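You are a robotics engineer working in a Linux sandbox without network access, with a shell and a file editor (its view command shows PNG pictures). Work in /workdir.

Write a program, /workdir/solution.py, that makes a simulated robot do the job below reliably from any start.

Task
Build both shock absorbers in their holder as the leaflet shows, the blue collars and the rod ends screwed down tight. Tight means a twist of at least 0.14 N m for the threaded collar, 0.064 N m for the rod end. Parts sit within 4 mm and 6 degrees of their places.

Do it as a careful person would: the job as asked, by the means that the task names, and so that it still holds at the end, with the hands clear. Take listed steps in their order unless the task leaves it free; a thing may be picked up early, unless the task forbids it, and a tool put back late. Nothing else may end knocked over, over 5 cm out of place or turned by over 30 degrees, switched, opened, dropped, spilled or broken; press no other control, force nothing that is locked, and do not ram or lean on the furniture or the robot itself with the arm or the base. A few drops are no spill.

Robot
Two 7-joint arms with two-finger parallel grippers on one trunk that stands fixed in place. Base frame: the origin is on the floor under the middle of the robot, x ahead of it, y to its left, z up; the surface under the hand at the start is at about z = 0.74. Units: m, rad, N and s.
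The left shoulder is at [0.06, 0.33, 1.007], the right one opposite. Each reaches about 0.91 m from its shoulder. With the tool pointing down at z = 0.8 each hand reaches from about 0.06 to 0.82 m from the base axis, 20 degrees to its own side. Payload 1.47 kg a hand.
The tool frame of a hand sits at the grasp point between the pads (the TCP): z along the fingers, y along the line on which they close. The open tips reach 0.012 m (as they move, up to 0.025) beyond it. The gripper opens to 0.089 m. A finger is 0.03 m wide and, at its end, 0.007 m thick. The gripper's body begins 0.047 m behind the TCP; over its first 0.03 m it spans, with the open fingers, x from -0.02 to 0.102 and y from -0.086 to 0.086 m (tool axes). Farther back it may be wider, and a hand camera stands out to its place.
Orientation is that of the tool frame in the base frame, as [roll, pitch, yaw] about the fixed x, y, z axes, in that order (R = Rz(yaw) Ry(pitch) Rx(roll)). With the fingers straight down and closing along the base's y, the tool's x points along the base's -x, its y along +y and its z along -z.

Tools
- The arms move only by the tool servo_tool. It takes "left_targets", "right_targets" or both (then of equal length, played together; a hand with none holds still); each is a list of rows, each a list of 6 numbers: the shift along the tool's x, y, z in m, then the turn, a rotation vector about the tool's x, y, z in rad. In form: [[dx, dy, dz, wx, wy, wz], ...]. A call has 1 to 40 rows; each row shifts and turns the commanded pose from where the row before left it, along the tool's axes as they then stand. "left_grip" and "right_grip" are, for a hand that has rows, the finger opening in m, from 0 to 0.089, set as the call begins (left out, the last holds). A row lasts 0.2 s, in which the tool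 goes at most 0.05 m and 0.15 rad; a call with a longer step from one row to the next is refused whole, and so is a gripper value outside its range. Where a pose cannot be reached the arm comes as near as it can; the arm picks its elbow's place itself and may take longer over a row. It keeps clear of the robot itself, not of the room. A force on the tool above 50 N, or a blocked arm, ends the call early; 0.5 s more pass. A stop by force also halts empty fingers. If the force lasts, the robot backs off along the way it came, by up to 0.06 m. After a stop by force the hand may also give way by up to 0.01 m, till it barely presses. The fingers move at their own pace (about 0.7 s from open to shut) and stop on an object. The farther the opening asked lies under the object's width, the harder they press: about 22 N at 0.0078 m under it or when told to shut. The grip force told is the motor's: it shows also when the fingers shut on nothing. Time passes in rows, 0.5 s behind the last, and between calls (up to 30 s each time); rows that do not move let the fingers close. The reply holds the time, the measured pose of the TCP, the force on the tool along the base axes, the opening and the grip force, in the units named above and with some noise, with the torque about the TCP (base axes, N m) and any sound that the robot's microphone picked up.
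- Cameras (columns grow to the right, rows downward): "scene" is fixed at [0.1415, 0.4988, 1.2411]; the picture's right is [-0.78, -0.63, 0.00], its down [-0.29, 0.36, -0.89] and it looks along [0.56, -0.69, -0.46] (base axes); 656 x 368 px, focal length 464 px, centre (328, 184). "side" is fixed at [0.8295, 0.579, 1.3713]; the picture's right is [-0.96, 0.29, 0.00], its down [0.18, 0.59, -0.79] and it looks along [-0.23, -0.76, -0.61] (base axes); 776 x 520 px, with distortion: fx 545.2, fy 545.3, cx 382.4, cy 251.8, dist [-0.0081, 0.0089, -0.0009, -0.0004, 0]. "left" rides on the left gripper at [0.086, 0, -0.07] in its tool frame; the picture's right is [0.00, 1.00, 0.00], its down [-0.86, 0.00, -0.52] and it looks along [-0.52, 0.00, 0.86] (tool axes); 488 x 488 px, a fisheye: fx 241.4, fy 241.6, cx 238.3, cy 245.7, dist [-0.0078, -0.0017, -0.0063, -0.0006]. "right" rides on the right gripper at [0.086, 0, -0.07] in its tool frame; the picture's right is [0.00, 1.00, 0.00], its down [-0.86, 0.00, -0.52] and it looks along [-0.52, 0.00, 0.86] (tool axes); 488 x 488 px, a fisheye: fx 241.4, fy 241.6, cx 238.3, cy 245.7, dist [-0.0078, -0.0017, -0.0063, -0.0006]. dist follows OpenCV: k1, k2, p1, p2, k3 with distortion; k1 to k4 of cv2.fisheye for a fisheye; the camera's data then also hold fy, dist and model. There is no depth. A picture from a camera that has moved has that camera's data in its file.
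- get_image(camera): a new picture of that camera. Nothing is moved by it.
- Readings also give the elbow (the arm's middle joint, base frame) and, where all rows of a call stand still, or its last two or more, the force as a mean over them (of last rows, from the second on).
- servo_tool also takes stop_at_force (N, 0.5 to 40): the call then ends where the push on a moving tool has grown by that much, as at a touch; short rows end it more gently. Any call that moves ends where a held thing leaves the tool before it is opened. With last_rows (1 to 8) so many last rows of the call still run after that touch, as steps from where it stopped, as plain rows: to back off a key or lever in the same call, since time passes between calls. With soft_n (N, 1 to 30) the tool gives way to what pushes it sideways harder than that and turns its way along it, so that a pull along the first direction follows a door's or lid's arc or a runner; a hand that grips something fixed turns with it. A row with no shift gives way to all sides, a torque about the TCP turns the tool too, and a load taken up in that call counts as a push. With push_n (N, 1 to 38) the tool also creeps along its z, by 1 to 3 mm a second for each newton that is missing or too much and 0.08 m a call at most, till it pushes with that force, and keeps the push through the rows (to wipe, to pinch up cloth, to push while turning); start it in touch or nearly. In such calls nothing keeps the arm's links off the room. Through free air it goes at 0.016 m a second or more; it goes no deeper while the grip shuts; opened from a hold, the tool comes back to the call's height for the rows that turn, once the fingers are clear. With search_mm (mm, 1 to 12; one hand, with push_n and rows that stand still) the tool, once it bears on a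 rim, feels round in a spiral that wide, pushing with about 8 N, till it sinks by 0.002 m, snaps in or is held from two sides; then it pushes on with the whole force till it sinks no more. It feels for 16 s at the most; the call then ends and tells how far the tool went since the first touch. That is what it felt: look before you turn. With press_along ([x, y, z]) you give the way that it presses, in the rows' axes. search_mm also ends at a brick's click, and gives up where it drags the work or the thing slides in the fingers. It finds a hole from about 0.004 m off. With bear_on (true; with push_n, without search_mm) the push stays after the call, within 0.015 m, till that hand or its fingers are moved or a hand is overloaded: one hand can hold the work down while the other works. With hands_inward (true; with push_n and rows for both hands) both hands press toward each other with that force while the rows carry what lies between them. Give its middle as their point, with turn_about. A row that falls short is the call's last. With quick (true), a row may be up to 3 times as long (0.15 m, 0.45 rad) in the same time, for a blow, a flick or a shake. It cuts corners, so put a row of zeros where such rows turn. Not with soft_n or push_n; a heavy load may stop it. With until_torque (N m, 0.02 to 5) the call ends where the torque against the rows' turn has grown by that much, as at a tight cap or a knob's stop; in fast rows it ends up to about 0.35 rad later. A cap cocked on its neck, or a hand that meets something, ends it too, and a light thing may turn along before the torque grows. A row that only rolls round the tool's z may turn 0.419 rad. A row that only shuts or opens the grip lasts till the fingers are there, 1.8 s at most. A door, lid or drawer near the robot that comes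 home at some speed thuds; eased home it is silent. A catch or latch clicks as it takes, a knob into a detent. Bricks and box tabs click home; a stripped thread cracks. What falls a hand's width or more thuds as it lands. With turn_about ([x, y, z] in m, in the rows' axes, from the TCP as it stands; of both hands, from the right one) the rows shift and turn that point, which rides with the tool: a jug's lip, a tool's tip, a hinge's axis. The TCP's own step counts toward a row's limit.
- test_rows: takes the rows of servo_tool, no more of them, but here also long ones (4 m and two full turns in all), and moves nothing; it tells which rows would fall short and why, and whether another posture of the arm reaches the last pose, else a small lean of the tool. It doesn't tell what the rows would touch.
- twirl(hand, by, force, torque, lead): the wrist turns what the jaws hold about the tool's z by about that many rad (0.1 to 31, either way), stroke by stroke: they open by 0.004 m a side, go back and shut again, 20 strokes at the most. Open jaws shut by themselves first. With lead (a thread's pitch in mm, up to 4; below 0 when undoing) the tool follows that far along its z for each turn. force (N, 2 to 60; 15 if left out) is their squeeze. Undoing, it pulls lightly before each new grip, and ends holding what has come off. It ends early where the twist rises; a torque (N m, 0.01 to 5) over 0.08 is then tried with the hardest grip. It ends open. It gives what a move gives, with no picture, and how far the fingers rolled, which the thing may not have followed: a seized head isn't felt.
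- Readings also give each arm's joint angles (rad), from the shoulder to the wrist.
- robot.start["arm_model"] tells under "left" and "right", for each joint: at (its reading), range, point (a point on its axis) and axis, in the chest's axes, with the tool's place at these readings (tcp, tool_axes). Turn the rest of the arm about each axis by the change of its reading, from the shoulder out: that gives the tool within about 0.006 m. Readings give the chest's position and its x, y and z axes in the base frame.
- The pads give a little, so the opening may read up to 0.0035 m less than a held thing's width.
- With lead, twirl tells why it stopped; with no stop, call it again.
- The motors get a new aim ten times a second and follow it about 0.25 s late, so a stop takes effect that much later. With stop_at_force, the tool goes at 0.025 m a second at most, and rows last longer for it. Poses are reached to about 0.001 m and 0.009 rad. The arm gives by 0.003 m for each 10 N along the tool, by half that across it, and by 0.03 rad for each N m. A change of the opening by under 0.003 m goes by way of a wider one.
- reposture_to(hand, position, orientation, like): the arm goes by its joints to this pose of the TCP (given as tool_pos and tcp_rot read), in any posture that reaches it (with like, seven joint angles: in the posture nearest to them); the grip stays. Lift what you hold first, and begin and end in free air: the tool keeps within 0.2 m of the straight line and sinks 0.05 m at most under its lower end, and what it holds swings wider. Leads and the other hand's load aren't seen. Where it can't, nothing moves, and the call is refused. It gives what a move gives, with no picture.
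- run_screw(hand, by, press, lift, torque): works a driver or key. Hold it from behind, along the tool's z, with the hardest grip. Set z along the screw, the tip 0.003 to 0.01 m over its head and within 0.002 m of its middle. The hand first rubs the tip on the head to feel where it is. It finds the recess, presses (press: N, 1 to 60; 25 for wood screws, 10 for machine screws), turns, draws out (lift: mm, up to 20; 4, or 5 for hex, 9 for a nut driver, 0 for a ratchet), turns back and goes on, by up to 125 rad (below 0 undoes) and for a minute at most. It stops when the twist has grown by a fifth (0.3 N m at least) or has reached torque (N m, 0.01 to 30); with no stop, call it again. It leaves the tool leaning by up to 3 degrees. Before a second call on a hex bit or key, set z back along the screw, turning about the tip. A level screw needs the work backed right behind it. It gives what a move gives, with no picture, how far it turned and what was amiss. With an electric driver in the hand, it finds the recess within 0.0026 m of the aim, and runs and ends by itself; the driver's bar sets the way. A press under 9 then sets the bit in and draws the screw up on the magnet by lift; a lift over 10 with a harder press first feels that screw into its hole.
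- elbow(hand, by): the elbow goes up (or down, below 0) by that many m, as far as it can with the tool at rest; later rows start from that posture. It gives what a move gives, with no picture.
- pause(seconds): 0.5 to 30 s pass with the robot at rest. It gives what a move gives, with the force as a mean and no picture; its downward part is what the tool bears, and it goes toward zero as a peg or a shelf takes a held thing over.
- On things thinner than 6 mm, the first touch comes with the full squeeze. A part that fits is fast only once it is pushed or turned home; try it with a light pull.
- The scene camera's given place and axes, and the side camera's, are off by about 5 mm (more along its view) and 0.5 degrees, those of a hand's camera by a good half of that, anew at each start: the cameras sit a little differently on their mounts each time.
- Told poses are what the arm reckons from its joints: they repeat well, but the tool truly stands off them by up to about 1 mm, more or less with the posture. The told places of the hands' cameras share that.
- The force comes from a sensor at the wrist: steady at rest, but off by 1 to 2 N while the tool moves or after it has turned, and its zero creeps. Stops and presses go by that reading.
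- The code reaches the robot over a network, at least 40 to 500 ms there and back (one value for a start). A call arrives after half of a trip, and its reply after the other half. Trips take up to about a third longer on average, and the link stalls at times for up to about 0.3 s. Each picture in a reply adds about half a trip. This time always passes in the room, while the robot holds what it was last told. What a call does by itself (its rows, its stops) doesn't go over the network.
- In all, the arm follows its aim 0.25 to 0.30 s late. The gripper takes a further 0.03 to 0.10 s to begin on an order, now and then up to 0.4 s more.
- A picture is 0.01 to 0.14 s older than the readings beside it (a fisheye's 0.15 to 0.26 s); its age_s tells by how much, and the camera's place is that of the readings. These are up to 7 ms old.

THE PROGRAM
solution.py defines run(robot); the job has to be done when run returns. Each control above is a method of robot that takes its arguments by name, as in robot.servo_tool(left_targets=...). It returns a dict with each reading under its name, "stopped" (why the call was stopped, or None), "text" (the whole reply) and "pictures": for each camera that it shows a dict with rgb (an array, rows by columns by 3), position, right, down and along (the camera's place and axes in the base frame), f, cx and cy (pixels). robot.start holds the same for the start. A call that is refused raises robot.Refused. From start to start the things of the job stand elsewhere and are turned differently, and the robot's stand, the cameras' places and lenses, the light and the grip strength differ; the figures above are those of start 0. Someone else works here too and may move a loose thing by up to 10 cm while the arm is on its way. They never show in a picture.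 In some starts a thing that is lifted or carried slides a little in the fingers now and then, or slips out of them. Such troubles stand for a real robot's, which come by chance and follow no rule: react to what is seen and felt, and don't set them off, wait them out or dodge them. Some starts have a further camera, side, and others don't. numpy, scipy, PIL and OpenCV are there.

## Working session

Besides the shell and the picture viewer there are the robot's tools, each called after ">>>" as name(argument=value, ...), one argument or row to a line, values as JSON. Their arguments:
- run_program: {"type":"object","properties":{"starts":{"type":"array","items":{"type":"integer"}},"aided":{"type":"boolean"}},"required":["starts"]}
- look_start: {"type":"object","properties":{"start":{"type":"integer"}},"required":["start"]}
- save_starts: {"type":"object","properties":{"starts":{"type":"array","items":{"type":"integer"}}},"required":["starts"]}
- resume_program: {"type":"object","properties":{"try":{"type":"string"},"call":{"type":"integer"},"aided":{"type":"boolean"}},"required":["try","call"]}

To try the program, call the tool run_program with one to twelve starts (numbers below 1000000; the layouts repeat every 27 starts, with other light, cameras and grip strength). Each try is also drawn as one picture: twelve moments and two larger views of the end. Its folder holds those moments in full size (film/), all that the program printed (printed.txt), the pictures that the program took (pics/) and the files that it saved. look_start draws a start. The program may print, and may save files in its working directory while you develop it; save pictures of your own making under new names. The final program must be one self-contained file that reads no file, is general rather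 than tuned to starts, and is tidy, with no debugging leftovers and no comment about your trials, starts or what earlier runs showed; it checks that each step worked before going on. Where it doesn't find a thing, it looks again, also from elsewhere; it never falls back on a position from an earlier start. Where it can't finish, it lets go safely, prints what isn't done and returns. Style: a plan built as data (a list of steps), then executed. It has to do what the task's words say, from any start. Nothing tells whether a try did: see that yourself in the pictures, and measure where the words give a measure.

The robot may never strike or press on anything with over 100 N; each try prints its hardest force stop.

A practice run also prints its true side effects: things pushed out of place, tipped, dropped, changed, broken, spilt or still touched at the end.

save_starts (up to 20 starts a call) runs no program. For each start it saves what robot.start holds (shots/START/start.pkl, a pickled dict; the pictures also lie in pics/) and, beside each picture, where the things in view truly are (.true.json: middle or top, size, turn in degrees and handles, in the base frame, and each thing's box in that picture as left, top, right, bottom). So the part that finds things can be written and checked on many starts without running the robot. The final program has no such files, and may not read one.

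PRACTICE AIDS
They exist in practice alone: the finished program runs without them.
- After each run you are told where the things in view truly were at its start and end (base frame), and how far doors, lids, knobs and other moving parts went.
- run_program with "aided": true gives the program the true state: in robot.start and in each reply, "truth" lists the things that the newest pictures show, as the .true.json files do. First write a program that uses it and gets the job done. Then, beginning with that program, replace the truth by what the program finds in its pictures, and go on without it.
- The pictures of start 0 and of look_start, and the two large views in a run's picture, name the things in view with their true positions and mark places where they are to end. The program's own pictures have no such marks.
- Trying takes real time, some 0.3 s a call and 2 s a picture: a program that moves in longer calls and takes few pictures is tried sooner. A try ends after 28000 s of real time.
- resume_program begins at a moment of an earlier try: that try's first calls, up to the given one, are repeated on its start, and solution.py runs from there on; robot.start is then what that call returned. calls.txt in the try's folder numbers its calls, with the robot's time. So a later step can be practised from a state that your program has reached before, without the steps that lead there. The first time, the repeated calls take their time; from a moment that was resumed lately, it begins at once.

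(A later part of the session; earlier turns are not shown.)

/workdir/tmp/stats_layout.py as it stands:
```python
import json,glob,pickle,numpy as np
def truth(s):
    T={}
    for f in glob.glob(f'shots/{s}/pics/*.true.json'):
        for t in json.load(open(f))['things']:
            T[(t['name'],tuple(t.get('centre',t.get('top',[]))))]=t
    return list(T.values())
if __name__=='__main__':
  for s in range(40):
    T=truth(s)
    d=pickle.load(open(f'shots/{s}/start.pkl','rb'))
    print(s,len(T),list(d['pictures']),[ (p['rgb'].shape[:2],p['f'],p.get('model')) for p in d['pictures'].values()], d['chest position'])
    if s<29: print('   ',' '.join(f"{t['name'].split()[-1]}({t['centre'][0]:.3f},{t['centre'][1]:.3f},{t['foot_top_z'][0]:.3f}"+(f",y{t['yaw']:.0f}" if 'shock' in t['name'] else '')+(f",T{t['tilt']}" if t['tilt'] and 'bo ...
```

```bash
cd /workdir && cat src/c_vision.py src/d_find.py
```

```text
# ---------------------------------------------------------------- pictures

TONES = {"blue": (-1, 0, 1), "yellow": (0.5, 0.5, -1), "red": (1, -1, 0), "black": (-0.2, -0.6, -0.2),
         "dark": (0.4, -1.1, -0.3), "bright": (0.4, 0.3, 0.3), "metal": (0.8, 0, 0.2), "plate": (1, -0.8, 0)}
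MAT_COLOUR = np.array([86, 125, 108])
LAYERS = {"blue": [0], "yellow": [1], "red": [2], "black": [3], "dark": [3, 4], "metal": [5], "plate": [6]}


class View:
    """A fisheye picture with the place of its camera, corrected by how it sits on its mount."""

    def __init__(self, picture, tool, mount, balance, opening):
        self.raw = np.asarray(picture["rgb"], np.float32)
        self.focal = np.array([picture["f"], picture.get("fy", picture["f"])])
        self.centre = np.array([picture["cx"], picture["cy"]])
        self.dist = np.asarray(picture["dist"], float)
        axes = np.stack([picture[key] for key in ("right", "down", "along")], 1)
        self.told = frame(picture["position"], Rotation.from_matrix(axes).as_matrix())
        self.tool = tool
        self.remount(mount)
        self.clear = self.unhidden(opening)
        self.rebalance(balance)

    def remount(self, mount):
        self.pose = self.told @ frame(mount[:3], turn(mount[3:]))
        self.eye = self.pose[:3, 3]

    def rebalance(self, balance):
        self.rgb = self.raw * np.float32(balance)
        self.layers = tone_layers(self.rgb, self.clear)

    def project(self, points):
        local = (points - self.eye) @ self.pose[:3, :3]
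        off_axis = np.hypot(local[..., 0], local[..., 1]) + 1e-12
        angle = np.arctan2(off_axis, local[..., 2])
        bent = angle * np.polyval([*self.dist[::-1], 1], np.minimum(angle, 1.3) ** 2)
        return local[..., :2] * (bent / off_axis)[..., None] * self.focal + self.centre

    def unhidden(self, opening):
        """1 where the picture shows the room, 0 on the hand itself and outside the lens."""
        mask = np.zeros(self.raw.shape[:2], np.uint8)
        cv2.circle(mask, np.int32(self.centre), int(1.04 * self.focal[0]), 1, -1)
        for box in hand_boxes(opening)[:SEEN_BOXES]:
            pixels = self.project(apply(self.tool, box_points(box, 0.01)))
            cv2.fillConvexPoly(mask, cv2.convexHull(np.int32(pixels.round())), 0)
        return np.float32(cv2.erode(mask, np.ones((5, 5), np.uint8), borderValue=0))

    def sees(self, points):
        return sample(self.clear, self.project(points)) > 0.99


def ramp(values, none, full):
    return np.clip((values - none) / (full - none), 0, 1)


def disc(radius):
    return cv2.getStructuringElement(cv2.MORPH_ELLIPSE, (2 * round(radius) + 1,) * 2)


def tone_layers(rgb, clear):
    """How much each pixel belongs to each of the LAYERS, from 0 to 1.

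    Lightness is weighted so that mat and table come out alike, and taken against its surroundings.
    The gaps between a spring's coils count as red.
    """
    smooth = cv2.GaussianBlur(rgb, (0, 0), 0.7)
    grey = smooth.mean(2) + 5
    red, green, blue = np.moveaxis(smooth, 2, 0) / (3 * grey)
    light = grey * (1 + 2.7 * np.clip(green - red, 0, 0.13))
    unbiased = np.where(clear > 0, np.minimum(light, 255), np.indices(grey.shape).sum(0) % 2 * 255)
    light /= cv2.medianBlur(np.uint8(unbiased), 121) + 1.0
    colours = np.array([ramp(blue - green, 0.06, 0.12), ramp(np.minimum(red, green) - blue, 0.09, 0.17),
                        ramp(red - green - 0.4 * (green - blue), 0.02, 0.09)]) * ramp(grey, 30, 48)
    plain, pale = 1 - colours.max(0), ramp(red - green, -0.13, 0)
    colours[2] = cv2.morphologyEx(colours[2], cv2.MORPH_CLOSE, disc(8))
    return np.float32(np.dstack([*colours, plain * ramp(light, 0.62, 0.45), plain * ramp(light - 0.2 * pale, 0.68, 0.5),
                                 plain * ramp(light, 1.04, 1.18) * ramp(pale, 0.3, 0.7), pale])) * clear[..., None]


def sample(image, pixels):
    return ndimage.map_coordinates(image, [pixels[..., 1], pixels[..., 0]], order=1)


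def peaks(response, offsets, reach):
    """Offset and strength of the best peak in each row, with a liking for near ones."""
    inner = response[:, 1:-1]
    crest = (inner > response[:, :-2]) & (inner >= response[:, 2:]) & (np.abs(offsets[1:-1]) <= reach)
    best = np.argmax(inner * crest * np.exp(-0.5 * (offsets[1:-1] / reach) ** 2), 1)
    rows = np.arange(len(best))
    before, at, after = (response[rows, best + k] for k in range(3))
    fine = np.clip((before - after) / (before - 2 * at + after - 1e-9), -1, 1) * 0.125
    return offsets[best + 1] + fine, at * crest[rows, best]


# ---------------------------------------------------------------- outlines

def drum_outline(drum, eye):
    """Points, tangents and outward directions of a drum's silhouette as seen from the eye."""
    eye = apply(inverse(drum.place), eye) / MM
    angles = (np.arange(48) + 0.5) * 7.5 * DEG
    facing = angles - wrapped(angles, 2 * np.pi / drum.flats) if drum.flats else angles
    normals, rim = level(facing), level(angles) / np.cos(angles - facing)[:, None]
    pieces = [np.zeros((3, 0, 3))]
    for radius, side in ((drum.radius, 1), (drum.bore, -1))[:2 if drum.bore else 1]:
        wall_seen = side * (normals @ eye - radius) > 0
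        for height, end in ((drum.top, 1), (drum.foot, -1)):
            face_seen = end * (eye[2] - height) > 0
            edge = np.full(48, face_seen) if drum.top - drum.foot <= 1 else wall_seen != face_seen
            outward = side * normals if face_seen else 0.2 * side * normals + end * Z
            pieces.append(np.array([rim * radius + height * Z, np.cross(Z, normals), outward])[:, edge])
        if side > 0 and np.hypot(*eye[:2]) > 0.25 * abs(eye[2]) and drum.tone != "red":
            heights = np.arange(drum.foot + 1, drum.top, max(1.2, (drum.top - drum.foot) / 20))[:, None] * Z
            for sign in (1, -1):
                out = level(heading(eye) + sign * np.arccos(min(1, radius / np.hypot(*eye[:2]))))
                pieces.append(np.array(np.broadcast_arrays(rim[np.argmax(rim @ out)] * radius + heights, Z, out)))
    curve = np.concatenate(pieces, 1) @ drum.place[:3, :3].T
    curve[0] = curve[0] * MM + drum.place[:3, 3]
    return curve


def covers(drum, points, eye, margin, from_behind=False):
    """Which lines of sight pass through the drum, grown by a margin in mm, before they reach the points."""
    points, eye = (apply(inverse(drum.place), where) / MM for where in (points, eye))
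    ray = unit(eye - points) + 1e-9
    ends = (np.array([[drum.foot - margin], [drum.top + margin]]) - points[:, 2]) / ray[:, 2]
    first, last = np.maximum(np.sort(ends, 0), -np.inf if from_behind else 1.0)
    nearest = np.clip(-(points * ray)[:, :2].sum(1) / (ray[:, :2] ** 2).sum(1), first, last)
    radii = np.linalg.norm(points[:, :2] + np.array([nearest, first, last])[..., None] * ray[:, :2], axis=2)
    return (last > first) & (radii[0] < drum.radius + margin) & (radii[1:].max(0) > drum.bore - margin)


def drums_outline(drums):
    """The outline of a set of drums: a function from the eye to pieces (tone, curve)."""
    def outline(eye):
        for drum in drums:
            if drum.tone:
                curve = drum_outline(drum, eye)
                for other in drums:
                    if other is not drum:
                        curve = curve[:, ~covers(other, curve[0], eye, 0.5, other.tone == drum.tone == "black")]
                yield drum.tone, curve
    return outline


def plate_outline(eye):
    for out, along in ((X, Y), (-X, Y), (Y, X), (-Y, X)):
        half_out, half_along = np.abs(out) @ PLATE / 2, along @ PLATE / 2
        height = PLATE[2] * (0.7 if eye @ out > half_out else 1)
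        steps = np.arange(4 * MM - half_along, half_along - 3 * MM, 3 * MM)[:, None]
        yield "plate", np.broadcast_arrays(half_out * out + steps * along + height * Z, along, out)


# ---------------------------------------------------------------- fitting outlines to pictures

def find_edges(view, outline, pose, reach):
    """Model points in sight, their normals in the picture, the edges found there and their weights."""
    found = [np.zeros((0, 8))]
    offsets = np.arange(-reach - 2, reach + 2.01, 0.25)
    for tone, curve in outline(apply(inverse(pose), view.eye)):
        curve = np.asarray(curve) @ pose[:3, :3].T
        curve[0] += pose[:3, 3]
        points, tangents, outward = curve[:, view.sees(curve[0])]
        if len(points) < 3:
            continue
        pixels, ahead, outside = view.project(points + 0.1 * MM * np.array([0 * points, tangents, outward]))
        normals = unit((ahead - pixels)[:, ::-1] * [1, -1])
        normals *= np.sign(((outside - pixels) * normals).sum(1, keepdims=True))
        rows = pixels[:, None] + offsets[:, None] * normals[:, None]
        colours = cv2.remap(view.rgb, np.float32(rows), None, cv2.INTER_LINEAR)
        fall = -4 * ndimage.gaussian_filter1d(colours, 3, axis=1, order=1, mode="nearest")
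        fall = 0.6 * np.linalg.norm(fall, axis=2) if tone == "glossy" else fall @ TONES[tone]
        offset, strength = peaks(fall * sample(view.clear, rows), offsets, reach)
        weight = np.clip(strength / max(np.percentile(strength, 60), 6.0), 0, 1) * (strength > 2.0)
        found.append(np.c_[points, normals, pixels + offset[:, None] * normals, weight])
    table = np.concatenate(found)
    return table[:, :3], table[:, 3:5], table[:, 5:7], table[:, 7]


def freedom(shifts=(), turns=(), about=(0, 0, 0)):
    """The ways in which a pose is in doubt, each scaled by how much; about is taken from its origin."""
    return np.array([[*v, 0, 0, 0] for v in shifts] + [[*np.cross(about, v), *v] for v in turns])


def varied(pose, twist):
    return frame(pose[:3, 3] + twist[:3], turn(twist[3:]) @ pose[:3, :3])


def edge_equations(view, outline, pose, doubt, reach):
    """A row for each outline point: its weight, by how much it misses its edge, and how each doubt moves it."""
    points, normals, edges, weights = find_edges(view, outline, pose, reach)
    pixels = view.project(points)
    moves = doubt[:, None, :3] + np.cross(doubt[:, None, 3:], points - pose[:3, 3])
    slopes = ((view.project(points + 0.01 * moves) - pixels) * normals).sum(2).T / 0.01
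    return np.c_[weights, ((edges - pixels) * normals).sum(1), slopes]


def refine(views, outline, guess, doubt, amounts):
    """Draws the outline onto the nearest edges. Returns the share that lies on edges, and the pose."""
    for reach in (9, 6, 4, 2.5, 2, 1.5):
        pose = varied(guess, amounts @ doubt)
        rows = np.vstack([edge_equations(view, outline, pose, doubt, reach) for view in views])
        if len(rows) < 12:
            return 0.0, pose
        weights, misses, slopes, step = rows[:, 0], rows[:, 1], rows[:, 2:], np.zeros(len(doubt))
        for scale in np.linspace(reach, 0.3 * reach, 5):
            trust = weights / (1 + ((misses - slopes @ step) / scale) ** 2) ** 2
            step = np.linalg.solve((slopes.T * trust) @ slopes + 3 * np.eye(len(doubt)),
                                   (slopes.T * trust) @ misses - 3 * amounts)
        amounts = amounts + step
    return np.mean((np.abs(misses - slopes @ step) < 1.0) & (weights > 0.25)), varied(guess, amounts @ doubt)


def fit(views, outline, guess, doubt):
    """The best share and pose found from the guess and, unless that is convincing, from all round it."""
    fits = [refine(views, outline, guess, doubt, np.zeros(len(doubt)))]
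    if fits[0][0] < 0.78:
        others = [refine(views, outline, guess, doubt, by * way) for way in np.eye(len(doubt)) for by in (-1.5, 1.5)]
        fits += [(share - 0.04, pose) for share, pose in others]
    return max(fits, key=first)


def calibrate(views_by_arm, holder):
    """Finds the holder, each camera's seat on its mount and its colour balance, all from the same views."""
    mount_doubt = np.array([3 * MM] * 3 + [0.3 * DEG] * 3)
    holder_doubt = freedom([0.02 * X, 0.02 * Y, 0.3 * MM * Z], [5 * DEG * Z])

    def assume(amounts):
        for (arm, views), mount in zip(views_by_arm.items(), amounts[4:].reshape(-1, 6)):
            arm.mount = mount * mount_doubt
            for view in views:
                view.remount(arm.mount)
        return varied(holder, amounts[:4] @ holder_doubt)

    def misses(amounts, pose, matches):
        change = assume(amounts) @ inverse(pose)
        return np.concatenate([np.tile(0.1 * amounts, 100)] + [
            ((view.project(apply(change, points)) - edges) * normals).sum(1) * weights
            for view, (points, normals, edges, weights) in matches])

    amounts = np.zeros(4 + 6 * len(views_by_arm))
    for reach in (10, 5, 2.5, 1.5):
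        pose = assume(amounts)
        matches = [(view, find_edges(view, plate_outline, pose, reach))
                   for views in views_by_arm.values() for view in views]
        amounts = least_squares(misses, amounts, args=(pose, matches), loss="cauchy", f_scale=reach / 4).x
    pose = assume(amounts)
    mat = apply(pose, box_points(((-0.12, 0.12), (-0.25, 0.25), (0, 0)), 0.01))
    for arm, views in views_by_arm.items():
        colours = [view.raw[tuple(np.int32(view.project(mat[view.sees(mat)])).T[::-1])] for view in views]
        arm.balance = MAT_COLOUR / np.median(np.concatenate(colours), 0)
        for view in views:
            view.rebalance(arm.balance)
    return pose


# ---------------------------------------------------------------- finding things on the table

CELL = 2 * MM
CELLS = [0.2, -0.7, TABLE] + CELL * np.dstack([*np.mgrid[:430, :620], np.zeros((430, 620))])
CIRCLE = level(np.arange(24) * 15 * DEG)
SURE = 0.5


@dataclass(eq=False)
class Thing:
    """A loose part, its way of resting and how well the pictures agreed with it.

    strayed tells that it was once lost; inverted that it is upside down, though posed as if it were not.
    """
    kind: Kind
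    pose: np.ndarray
    lie: np.ndarray = field(default_factory=lambda: UPRIGHT)
    score: float = 1.0
    strayed: bool = False
    inverted: bool = False

    @property
    def middle(self):
        return apply(self.pose, self.kind.height / 2 * Z)

    @property
    def upright(self):
        return self.pose[2, 2] > 0.9

    @property
    def round_from_above(self):
        return self.upright and self.kind is not ROD_END


def sharpness(view, points):
    return (view.eye[2] - TABLE) / np.linalg.norm(points - view.eye, axis=-1) ** 2


def best_views(views, kind, middle):
    """The views that show all of a part, the sharpest first."""
    hull = middle + 0.6 * kind.width * CIRCLE + np.multiply.outer([[1], [-1]], (middle[2] - TABLE) * Z)
    return sorted((view for view in views if view.sees(hull).mean() > 0.9), key=lambda view: -sharpness(view, middle))


def top_view(views, height):
    """The tone layers of a level plane over the table, each the median of its three best views."""
    points = CELLS + height * Z
    layers, merits = [], []
    for view in views + views[:1] * (3 - len(views)):
        pixels = np.float32(view.project(points))
        layers.append(cv2.remap(view.layers, pixels, None, cv2.INTER_LINEAR))
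        merits.append((cv2.remap(view.clear, pixels, None, cv2.INTER_LINEAR) > 0.99) * sharpness(view, points))
    order = np.argsort(-np.array(merits), 0)[:3]
    seen = np.take_along_axis(np.array(merits), order, 0)[..., None] > 0
    best = np.take_along_axis(np.array(layers), order[..., None], 0)
    merged = np.where(seen[2], np.median(best, 0), best[0] * seen[0])
    return {tone: merged[..., channels].mean(2) for tone, channels in LAYERS.items()}


def contrast(layer, shape, band):
    """At each place, how much more of the layer lies inside the shape than in a band around it."""
    around = cv2.dilate(shape, disc(band)) - shape
    kernel = shape / max(shape.sum(), 1) - around / max(around.sum(), 1)
    return np.atleast_3d(cv2.filter2D(layer, -1, kernel, borderType=cv2.BORDER_CONSTANT)).max(2)


def find_holder(view):
    """The pose of the pale plate on the green mat, or None."""
    pale = top_view([view], PLATE[2])["plate"]
    matches = []
    for yaw in np.arange(-20, 21, 5) * DEG:
        plate = (np.abs((CELLS[:91, :111] - CELLS[45, 55]) @ turn(yaw * Z)) < PLATE / 2).all(2)
        scores = contrast(pale, np.float32(plate), 8)
        matches.append((scores.max(), frame(CELLS.reshape(-1, 3)[scores.argmax()], turn(yaw * Z))))
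    guess = max(matches, key=first)[1]
    share, pose = fit([view], plate_outline, guess, freedom(5 * MM * np.eye(3), [3 * DEG * Z]))
    return shifted(pose, (TABLE - pose[2, 3]) * Z) if share > 0.65 else None


def find_leaflet(views, holder):
    """The pose of the leaflet's foot: where both its sides show as edges with plain ground beside them."""
    views = [view for view in views if view.eye[0] > holder[0, 3]]
    edges = [ramp(ndimage.gaussian_gradient_magnitude(np.log(view.rgb.mean(2) + 5), 1.3), 0, 0.03) * view.clear
             for view in views]
    lines = [[side * half * Y + up * LEAFLET_SLOPE for side in (1, -1) for up in np.linspace(0.01, 0.2, 10)]
             for half in (LEAFLET_HALF, LEAFLET_HALF + 7 * MM)]
    pose = holder @ frame(0.16 * X)
    for step, across in ((1.0, 40), (0.25, 8)):
        shifts = 3 * MM * step * np.array(list(product(range(-12, 13), range(-across, across + 1), [0])))
        matches = []
        for yaw in np.arange(-8, 9) * step * DEG:
            turned = pose @ frame(rotation=turn(yaw * Z))
            points = apply(turned, lines)[:, :, None] + shifts
            on, beside = sum(sample(edge, view.project(points)).mean(1) for view, edge in zip(views, edges))
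            matches.append((np.max(on - beside), shifted(turned, shifts[np.argmax(on - beside)])))
        pose = max(matches, key=first)[1]
    return pose


def shadow(kind, pose, eye, centre, half):
    """A part's silhouette, cast from the eye on the level plane through the centre, in cells of 1 mm."""
    def cast(drum, radius, heights):
        points = apply(pose @ drum.place, MM * np.concatenate([radius * CIRCLE + z * Z for z in heights]))
        points = eye + (points - eye) * (centre[2] - eye[2]) / (points[:, 2:] - eye[2])
        corners = np.int32(16 * (3 * ((points - centre)[:, 1::-1] / MM + half) + 1))
        return cv2.fillConvexPoly(np.zeros((6 * half + 3,) * 2, np.uint8), cv2.convexHull(corners), 255, shift=4)

    def depth(drum):
        return np.linalg.norm(apply(pose @ drum.place, (drum.foot + drum.top) / 2 * MM * Z) - eye)

    shape = 0
    for drum in sorted(kind.drums, key=depth, reverse=True):
        solid = cast(drum, drum.radius, [drum.foot, drum.top])
        if drum.bore:
            solid &= ~(cast(drum, drum.bore, [drum.foot]) & cast(drum, drum.bore, [drum.top]))
        shape = shape | solid if drum.tone == kind.tone else shape & ~solid
    return np.float32(cv2.resize(shape, (2 * half + 1,) * 2, interpolation=cv2.INTER_AREA)) / 255


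def locate(views, kind, lie, spot, span=25):
    """The part in one way of resting, within span mm of a spot, as its silhouettes fit the best views."""
    centre = spot + apply(lie, kind.height / 2 * Z)[2] * Z
    views = best_views(views, kind, centre)[:4]
    half = int(0.6 * max(kind.width, kind.height) / MM) + 12
    offsets = MM * np.dstack([*np.mgrid[-half - span:half + span + 1, -half - span:half + span + 1],
                              np.zeros((2 * (half + span) + 1,) * 2)])
    planes = [cv2.remap(view.layers[..., LAYERS[kind.tone]], np.float32(view.project(centre + offsets)),
                        None, cv2.INTER_LINEAR) for view in views]

    def match(yaw, middle):
        pose = frame([*middle[:2], spot[2]], turn(yaw * Z)) @ lie
        scores = [contrast(plane, shadow(kind, pose, view.eye, middle, half), 4)[half:-half, half:-half]
                  for view, plane in zip(views, planes)]
        scores = np.sort(scores, 0)[int(len(views) > 2):].mean(0)
        weights = np.maximum(scores - scores.max() + 0.05, 0).ravel()
        middle = centre + np.average(offsets[half:-half, half:-half].reshape(-1, 3), 0, weights)
        return scores.max(), yaw, middle

    if not views:
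        return Thing(kind, frame(spot) @ lie, lie, 0.0)
    step = 2 * np.pi if abs(lie[2, 2]) > 0.9 and kind is not ROD_END else 12 * DEG
    score, yaw, middle = max((match(yaw, centre) for yaw in np.arange(0, 2 * np.pi - 0.01, step)), key=first)
    for step in (step / 2, step / 4, step / 8):
        score, yaw, middle = max((match(yaw + change, middle) for change in (0, -step, step)), key=first)
    return Thing(kind, frame([*middle[:2], spot[2]], turn(yaw * Z)) @ lie, lie, score)


def identify(views, kind, spot):
    """The part that best explains what lies near a spot. A body may lie aslant, with one end on its rest."""
    thing = max((locate(views, kind, lie, spot) for lie in kind.lies), key=lambda thing: thing.score)
    if kind is BODY and thing.score > SURE:
        doubt = freedom(3 * MM * np.eye(3), [4 * DEG * Z, 5 * DEG * thing.pose[:3, 1]], 0.02 * thing.pose[:3, 2])
        footing = thing.pose @ inverse(thing.lie)
        thing.pose = fit(best_views(views, kind, thing.middle)[:3], drums_outline(kind.face), thing.pose, doubt)[1]
        thing.lie = inverse(footing) @ thing.pose
    return thing


def convinces(views, thing):
    """Whether a part stands out well or, if it is a faint ring, at least shows both its rims in two views."""
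    if thing.kind is not SPACER or not 0.5 * SURE < thing.score < SURE:
        return thing.score >= SURE
    shares = [fit([view], drums_outline(SPACER.face), thing.pose, freedom([2 * MM * X, 2 * MM * Y]))[0]
              for view in best_views(views, SPACER, thing.middle)[:3]]
    return sum(share > 0.75 for share in shares) >= 2


def likely_spots(layer, kind, count):
    """Where the top view shows a blob of about the part's size."""
    radius = np.hypot(*np.mgrid[-12:13, -12:13]) * CELL
    bore = kind.drums[0].bore * MM if kind.height < kind.width else 0
    scores = contrast(layer, np.float32((radius >= bore) & (radius < kind.width / 2)), 3)
    tops = (scores == ndimage.maximum_filter(scores, 21)) & (scores > 0.12)
    return CELLS[tops][np.argsort(-scores[tops])[:count]]
```

```bash
cd /workdir && cat dev/mock.py dev/drop.py dev/full.py mk mockall; cat dev/ed.py
```

```text
"""kinematic mock: checks planning on saved layouts. ./py dev/mock.py 0 1 2"""
from tools import *
import sys,time; sys.path.insert(0,'tmp')
from stats_layout import truth
S=lib(); globals().update({k:v for k,v in vars(S).items() if not k.startswith('__')})
class Rob:
    class Refused(Exception): pass
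    def __init__(s,n):
        s.start=pickle.load(open(f'shots/{n%27}/start.pkl','rb')); s.c={h:Chain(s.start,h) for h in HANDS}; s.q={h:np.array(s.start[h+'_joint angles']) for h in HANDS}
        s.aim={h:s.c[h].forward(s.q[h])[0] for h in HANDS}; s.w={h:0.089 for h in HANDS}; s.t=0; s.rep=0; s.tw=0; s.wall=(1,''); s.start.update(s.rd())
    def rd(s,st=None):
        r={'stopped':st}
        for h in HANDS:
            p=s.c[h].forward(s.q[h])[0]; r.update({h+'_tool_pos':p[:3,3],h+'_tcp_rot':Rotation.from_matrix(p[:3,:3]).as_euler('xyz'),h+'_joint angles':s.q[h],h+'_gripper_width':s.w[h],h+'_wrist_force':[0,0,0],h+'_wrist_torque':[0,0,0.3*s.tw]})
        return r
    def servo_tool(s,**k):
        h='left' if 'left_targets' in k else 'right'; s.t+=0.9; a=B.arms[h=='right']
        s.tw=k.get(h+'_grip')==0 and len(k[h+'_targets'])>2
        if h+'_grip' in k: s.w[h]=max(k[h+'_grip'],s.kind.width)
        if 'until_torque' in k: return s.rd('torque measured one')
        for r in k[h+'_targets']:
            z=s.aim[h][2,3]; s.aim[h]=s.aim[h]@frame(r[:3],turn(r[3:])); q=s.c[h].follow(s.q[h],s.aim[h],20); s.t+=0.2
            if q is not None: s.q[h]=q; s.gap(h,q)
            if 'stop_at_force' in k and a.held:
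                p=(s.aim[h]@a.held.pose)[:3,3]
                if any(apart(p,sh.foot)<0.005 for sh in B.bench.shocks.values()) and (p[2]<TABLE+a.held.kind.seat or s.aim[h][2,3]>z): return s.rd('touch')
        return s.rd('torque' if 'until_torque' in k else None)
    def gap(s,h,q):
        p,pts,ax=s.c[h].forward(q); s.wall=min(s.wall,(round((pts[3]-0.086*ax[3])[1]-0.043-H[n][1]+0.44,3),cur))
    def reposture_to(s,hand,position,orientation,like):
        [s.gap(hand,q) for q in np.linspace(s.q[hand],like,10)]
        s.t+=1.14*np.abs(s.q[hand]-like).max()-3.1; s.q[hand]=np.array(like); s.aim[hand]=s.c[hand].forward(s.q[hand])[0]; s.t+=4; s.rep+=1+100*bool(B.arms[hand=='right'].held); return s.rd()
    def twirl(s,**k): return s.rd('torque asked for')
class V: pass
def look(a): v=V(); v.tool=a.pose; return v
Arm.look=look; S.fit=lambda v,o,g,*a,**k:(1.0,g); Builder.holds_fast=lambda *a:True; Worker.sight=lambda *a:True
H=pickle.load(open('tmp/holders.pkl','rb'))
LEAF={10:(162,-7,.5),5:(155,-25,-3.5),11:(167,51,1),14:(147,37,2.5),9:(165,-51,1.3),12:(158,-1,3.3),0:(152,-14,3.5),6:(156,-8,0),4:(151,-2,.5),7:(162,14,1),21:(146,-12,1.7)}
_truth=truth; LAY={}
def truth(n): return LAY[n] if n in LAY else _truth(n)
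def invent(n):
    g=np.random.default_rng(n); H[n]=[(0.63,-0.06),(0.63,-0.06),(0.63,-0.11),(0.63,-0.16),(0.68,-0.11)][g.integers(5)]; LEAF[n]=x,y,w=(g.uniform(146,168),g.normal(0,30),g.normal(0,2))
    ALL=[(t['name'],np.array(t['centre'][:2])-H[m],t['yaw']) for m in range(27) for t in _truth(m)]; L=LAY[n]=[]
    P=np.array([[0,y_,.03] for y_ in (-.055,0,.055)]+[[.11,s*.262,.01] for s in (1,-1)]+[[x_,.378,0] for x_ in np.arange(.01,.14,.01)]+[[-.05,.41,.017]])
    for k in KINDS:
        for side in (1,-1):
            C=[a for a in ALL if (a[0]=='shock body')==(k is BODY) and a[0]!='shock rest' and (k is not BODY or a[1][1]*side>0)]
            while True:
                _,d,yaw=C[g.integers(len(C))]; d=d+g.normal(0,.008 if k is BODY else .025,2); yaw=yaw+g.normal(0,5)
                Q=np.array([[*(d+level((yaw+90)*DEG)[:2]*s),.016 if s<.02 else .003] for s in np.linspace(-.06,.065,9)] if k is BODY else [[*d,k.width/2]])
                if (cdist(P[:,:2],Q[:,:2])-P[:,2:]-Q[:,2]).min()>.022 and abs(d[1])<.375 and (Q[:,0].max()<x*MM-.012-k.width/2-w*DEG*d[1] or abs(d[1]-y*MM)>.24+k.width/2) and d[0]+H[n][0]<.875: break
            P=np.vstack([P,Q]); L.append({'name':k.name,'centre':[*(d+H[n]),0],'yaw':yaw})
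def survey(s):
    for a in s.arms: a.swing(a.parking)
    h=frame([*H[n],TABLE]); s.bench=Bench(h,h@frame(0.135*X),0.31)
    assert sum(len(s.tour(a)) for a in s.arms[::-1])==14
    x,y,w=LEAF.get(n,(166,0,0)); s.bench=b=Bench(h,h@frame([x*MM,y*MM,0],turn(w*DEG*Z)))
    for k in KINDS:
        for t in truth(n):
            if t['name']==k.name:
                yaw=(t['yaw']+90)*DEG; c=np.array([*t['centre'][:2],TABLE])-(0.048*level(yaw) if k is BODY else 0)
                b.things.append(Thing(k,frame(b.ground(c),turn(yaw*Z))@k.lies[0],k.lies[0]))
    m=((abs(b.x-0.11)<0.015)&(abs(abs(b.y)-0.262)<0.015))|((abs(b.x-0.07)<0.06)&(abs(b.y-0.378)<0.008))|((abs(b.x+0.05)<0.017)&(abs(b.y-0.41)<0.017))
    b.note_clutter({'a':m*1.0}); s.stock_known=True
Worker.survey=survey
om=Worker.move_into_the_open
def mv(s,t): log.append(t.kind.name.split()[-1][:3]+('' if cur=='make room' else '*')); return om(s,t)
Worker.move_into_the_open=mv
osp=Builder.stroke_poses
def sp(s,sh): r=osp(s,sh); return r
Builder.stroke_poses=sp
import os
MODE=os.environ.get('MODE','')
if 'roll' in MODE:
    osb=Builder.stand_body
    def sb(s,h):
        g=s.arms[HANDS.index(h)]; a=s.other(g); s.fetch(BODY,s.bench.shocks[h],[g]); s.hand_over(g,TUBE_GRASPS[a.hand]); a.held.strayed=True; osb(s,h)
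    Builder.stand_body=sb
if 'top' in MODE:
    on=Worker.nearest; done=set()
    def ne(s,k,sh):
        t=on(s,k,sh)
        if k is not BODY and (n,cur) not in done and t.upright:
            done.add((n,cur)); rng=np.random.default_rng(len(done))
            if rng.random()<(1 if k in (SPRING,ROD_END) else 0.3):
                for _ in range(30):
                    yaw=rng.random()*7; p=frame(s.bench.ground(t.middle+level(yaw)*k.height*0.7+rng.normal(0,0.01,3)),turn(yaw*Z))@k.lies[1]; P=s.bench.posts([t]); Q=np.array(posts_of(k.drums,p))
                    if (cdist(P[:,:2],Q[:,:2])-P[:,3:]-Q[:,3]).min()>0 and Q[:,0].max()<H[n][0]+0.15: t.pose,t.lie,t.strayed=p,k.lies[1],True; break
        return t
    Worker.nearest=ne
for n in map(int,sys.argv[1:]):
    if n>=100: invent(n)
    r=Rob(n); B=Builder(r); log=[]; t0=time.time(); ok=True
    for st in make_plan():
        cur=st.title; r.kind=next((k for k in KINDS if k.name.split()[-1] in cur and not(k is SPRING and 'cup' in cur)),BODY)
        op=Worker.pick
        def pk(s,t,*a): r.kind=t.kind; return op(s,t,*a)
        Builder.pick=pk; st.attempts=2
        if 'roll' in MODE and 'collar' in cur: break
        if 'top' in MODE and 'tighten' in cur: continue
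        if not carry_out(B,st): ok=False; break
    if not ok:
        for t in B.bench.loose(r.kind):
            for a in B.arms:
                o=[]
                for g in (working_grasps if r.kind is BODY else carrying_grasps)(t):
                    q=a.chain.posture(t.pose@g); hi=a.chain.posture(at_least(t.pose@g,0.2))
                    if q is not None: o.append((*[round(B.bench.room(a,q,jaw_opening(r.kind),p)/MM) for p in (B.bench.posts([t]),B.bench.posts(B.bench.things),B.bench.posts()[:0])],int(hi is not None)))
                print('  ',t.middle.round(3),a.hand,round(heading(t.pose[:3,2])/DEG),sorted(o)[::-1][:4])
    print(n,'ok' if ok else f'FAIL {H[n]} {np.round(LEAF.get(n,0))}',*([f'wall{r.wall}'] if r.wall[0]<0.003 else []),len(log),end='; ' if ok else '\n')
# ---- forced drops (development only)
_N=int(os.getcwd().split('start')[-1]); _rng=np.random.default_rng(_N); _done=set(); _cur=['']
_carry2=carry_out
def carry_out(b,step): _cur[0]=step.title; return _carry2(b,step)
_pick=Worker.pick
PDROP=0.6
def _pk(s,thing,arms,grasps):
    arm=_pick(s,thing,arms,grasps); k=thing.kind
    if _cur[0] not in _done:
        _done.add(_cur[0])
        if _rng.random()<PDROP and (k is not BODY or _N%3==0):
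            h=_rng.uniform(0.02,0.1); arm.move(shifted(arm.aim,h*Z)); held,arm.held=arm.held,None
            REC.note('DROP',k.name,round(h,3),fmt(arm.pose@held.pose))
            arm.glide(shifted(arm.aim,0.02*Z)@frame(rotation=turn(_rng.normal(0,3*DEG,3))),grip=arm.opening+0.004); arm.glide(shifted(arm.aim,0.05*Z)); arm.held=held; arm.grip(0.0)
    return arm
Worker.pick=_pk
def _srch(s,r):
    for t in s.bench.things:
        if t.strayed and not hasattr(t,'logged'): t.logged=1; REC.note('FOUND',t.kind.name,fmt(t.pose),round(t.score,2),_true(t.kind,t.pose))
_wrap(Worker,'search',_srch)
def print(*a,**k):
    if 'file' in k: return builtins.print(*a,**k)
    REC.note('PRINT',*a)
    if 'Not done' in a[0] or 'Both' in a[0]: builtins.print(*a)
# ---- development wrapper: logs, truth comparison, resume
import builtins,traceback
RESUME=None
_IDS={**{k.name:k for k in KINDS},**{f'{k.name}{i}':l for k in KINDS for i,l in enumerate(k.lies)}}
class _P(pickle.Pickler):
    def persistent_id(s,o):
        if isinstance(o,Link): return 'link'
        if isinstance(o,type) and globals().get(o.__name__) is o and o is not Rotation: return 'class:'+o.__name__
        for k,v in _IDS.items():
            if v is o: return k
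class _U(pickle.Unpickler):
    def persistent_load(s,k): return s.link if k=='link' else globals()[k[6:]] if k.startswith('class:') else _IDS[k]
def _true(kind,pose):
    mid=apply(pose,kind.height/2*Z); T=[t for t in REC.seen if t['name']==kind.name]
    if not T: return 'no truth'
    t=min(T,key=lambda t:np.linalg.norm(t['centre']-mid))
    return f"err{((mid-t['centre'])/MM).round(1).tolist()} true yaw{t['yaw']} tilt{t['tilt']}"
def _wrap(cls,name,after):
    if not hasattr(cls,name): return
    f=getattr(cls,name)
    def g(s,*a,**k):
        r=f(s,*a,**k); after(s,r,*a); return r
    setattr(cls,name,g)
def _look(s,r): REC.seen=REC.last.get('truth',[])
_wrap(Arm,'look',_look)
_wrap(Worker,'sight',lambda s,r,arm,t,*a:REC.note('sight',t.kind.name,r,fmt(t.pose),_true(t.kind,t.pose)))
_wrap(Builder,'measure_hold',lambda s,r,arm,*a:REC.note('hold',arm.held.kind.name,fmt(arm.load),_true(arm.held.kind,arm.load)))
_wrap(Builder,'line_up',lambda s,r,arm,shock,*a:REC.note('axis off',((shock.rod-shock.foot)[:2]/MM).round(1)))
_wrap(Worker,'survey',lambda s,r:[REC.note('holder',fmt(s.bench.holder),'leaflet',fmt(inverse(s.bench.holder)@s.bench.leaflet))]+[REC.note(t.kind.name,fmt(t.pose),round(t.score,2)) for t in s.bench.things])
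_fit=fit
def fit(*a,**k):
    sh,p=_fit(*a,**k); REC.note(f'fit {sh:.2f} moved',((p-a[2])[:3,3]/MM).round(1),(rotvec(p[:3,:3]@a[2][:3,:3].T)/DEG).round(1)); return sh,p
_identify=identify
def identify(*a,**k):
    t=_identify(*a,**k); REC.note(f'identify {t.kind.name} {t.score:.2f}'); return t
def print(*a,**k):
    if 'file' not in k: REC.note('PRINT',*a)
    builtins.print(*a,**k)
_carry=carry_out
def carry_out(builder,step):
    REC.note('=====',step.title,f'(after call {REC.n})')
    try: _P(open(f'state{REC.n}.pkl','wb')).dump((step.title,{k:v for k,v in vars(builder).items()}))
    except Exception as e: REC.note('no state',repr(e))
    return _carry(builder,step)
_run=run
def run(robot):
    global REC,Builder,make_plan
    if RESUME:
        src,n=RESUME; st=pickle.load(open(f'/workdir/runs/{src}/calls.pkl','rb'))[2]
        REC=Rec(robot,{**st,**{k:v for k,v in robot.start.items() if k!='pictures'}}); REC.n=n; REC.seen=[]
        b=Builder(REC); u=_U(open(f'/workdir/runs/{src}/state{n}.pkl','rb')); u.link=b.arms[0].link
        title,state=u.load()
        for new,old in zip(b.arms,state['arms']): vars(old).update({**vars(new),**vars(old)})
        vars(b).update(state); plan=make_plan(); plan=plan[[s.title for s in plan].index(title):]
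        make_plan=lambda:plan[:STEPS]; Builder=lambda r:b
    else: REC=Rec(robot); REC.seen=[]
    try: _run(REC)
    except Exception: REC.note(traceback.format_exc()); builtins.print(traceback.format_exc()[-400:])
STEPS=99
#!/bin/bash
cd /workdir; cat src/*.py dev/hook.py dev/common.py "$@" > solution.py
#!/bin/bash
cd /workdir; a=${1:-0}; b=${2:-26}; ./py dev/mock.py $(seq $a 2 $b) > tmp/m1.txt 2>&1 & ./py dev/mock.py $(seq $((a+1)) 2 $b) > tmp/m2.txt 2>&1; wait; cat tmp/m1.txt tmp/m2.txt | uniq
import glob,re
def sub(old,new,count=1):
    hits=[f for f in sorted(glob.glob('/workdir/src/*.py')) if old in open(f).read()]
    assert len(hits)==1,(len(hits),old[:80])
    s=open(hits[0]).read(); assert count==0 or s.count(old)==count,(s.count(old),old[:80])
    open(hits[0],'w').write(s.replace(old,new))
def redef(name,new):
    """replace function/method `name` (with its decorators) by text"""
    pat=re.compile(r'^((?: *@.*\n)*)( *)def '+name+r'\(.*\n(?:(?:\2 +.*|)\n)*',re.M)
    hits=[(f,m) for f in sorted(glob.glob('/workdir/src/*.py')) for m in pat.finditer(open(f).read())]
    assert len(hits)==1,(len(hits),name)
    f,m=hits[0]; s=open(f).read(); tail=m.group(0)[len(m.group(0).rstrip('\n')):]
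    open(f,'w').write(s[:m.start()]+(new.strip('\n')+tail if new.strip() else '')+s[m.end():])
```

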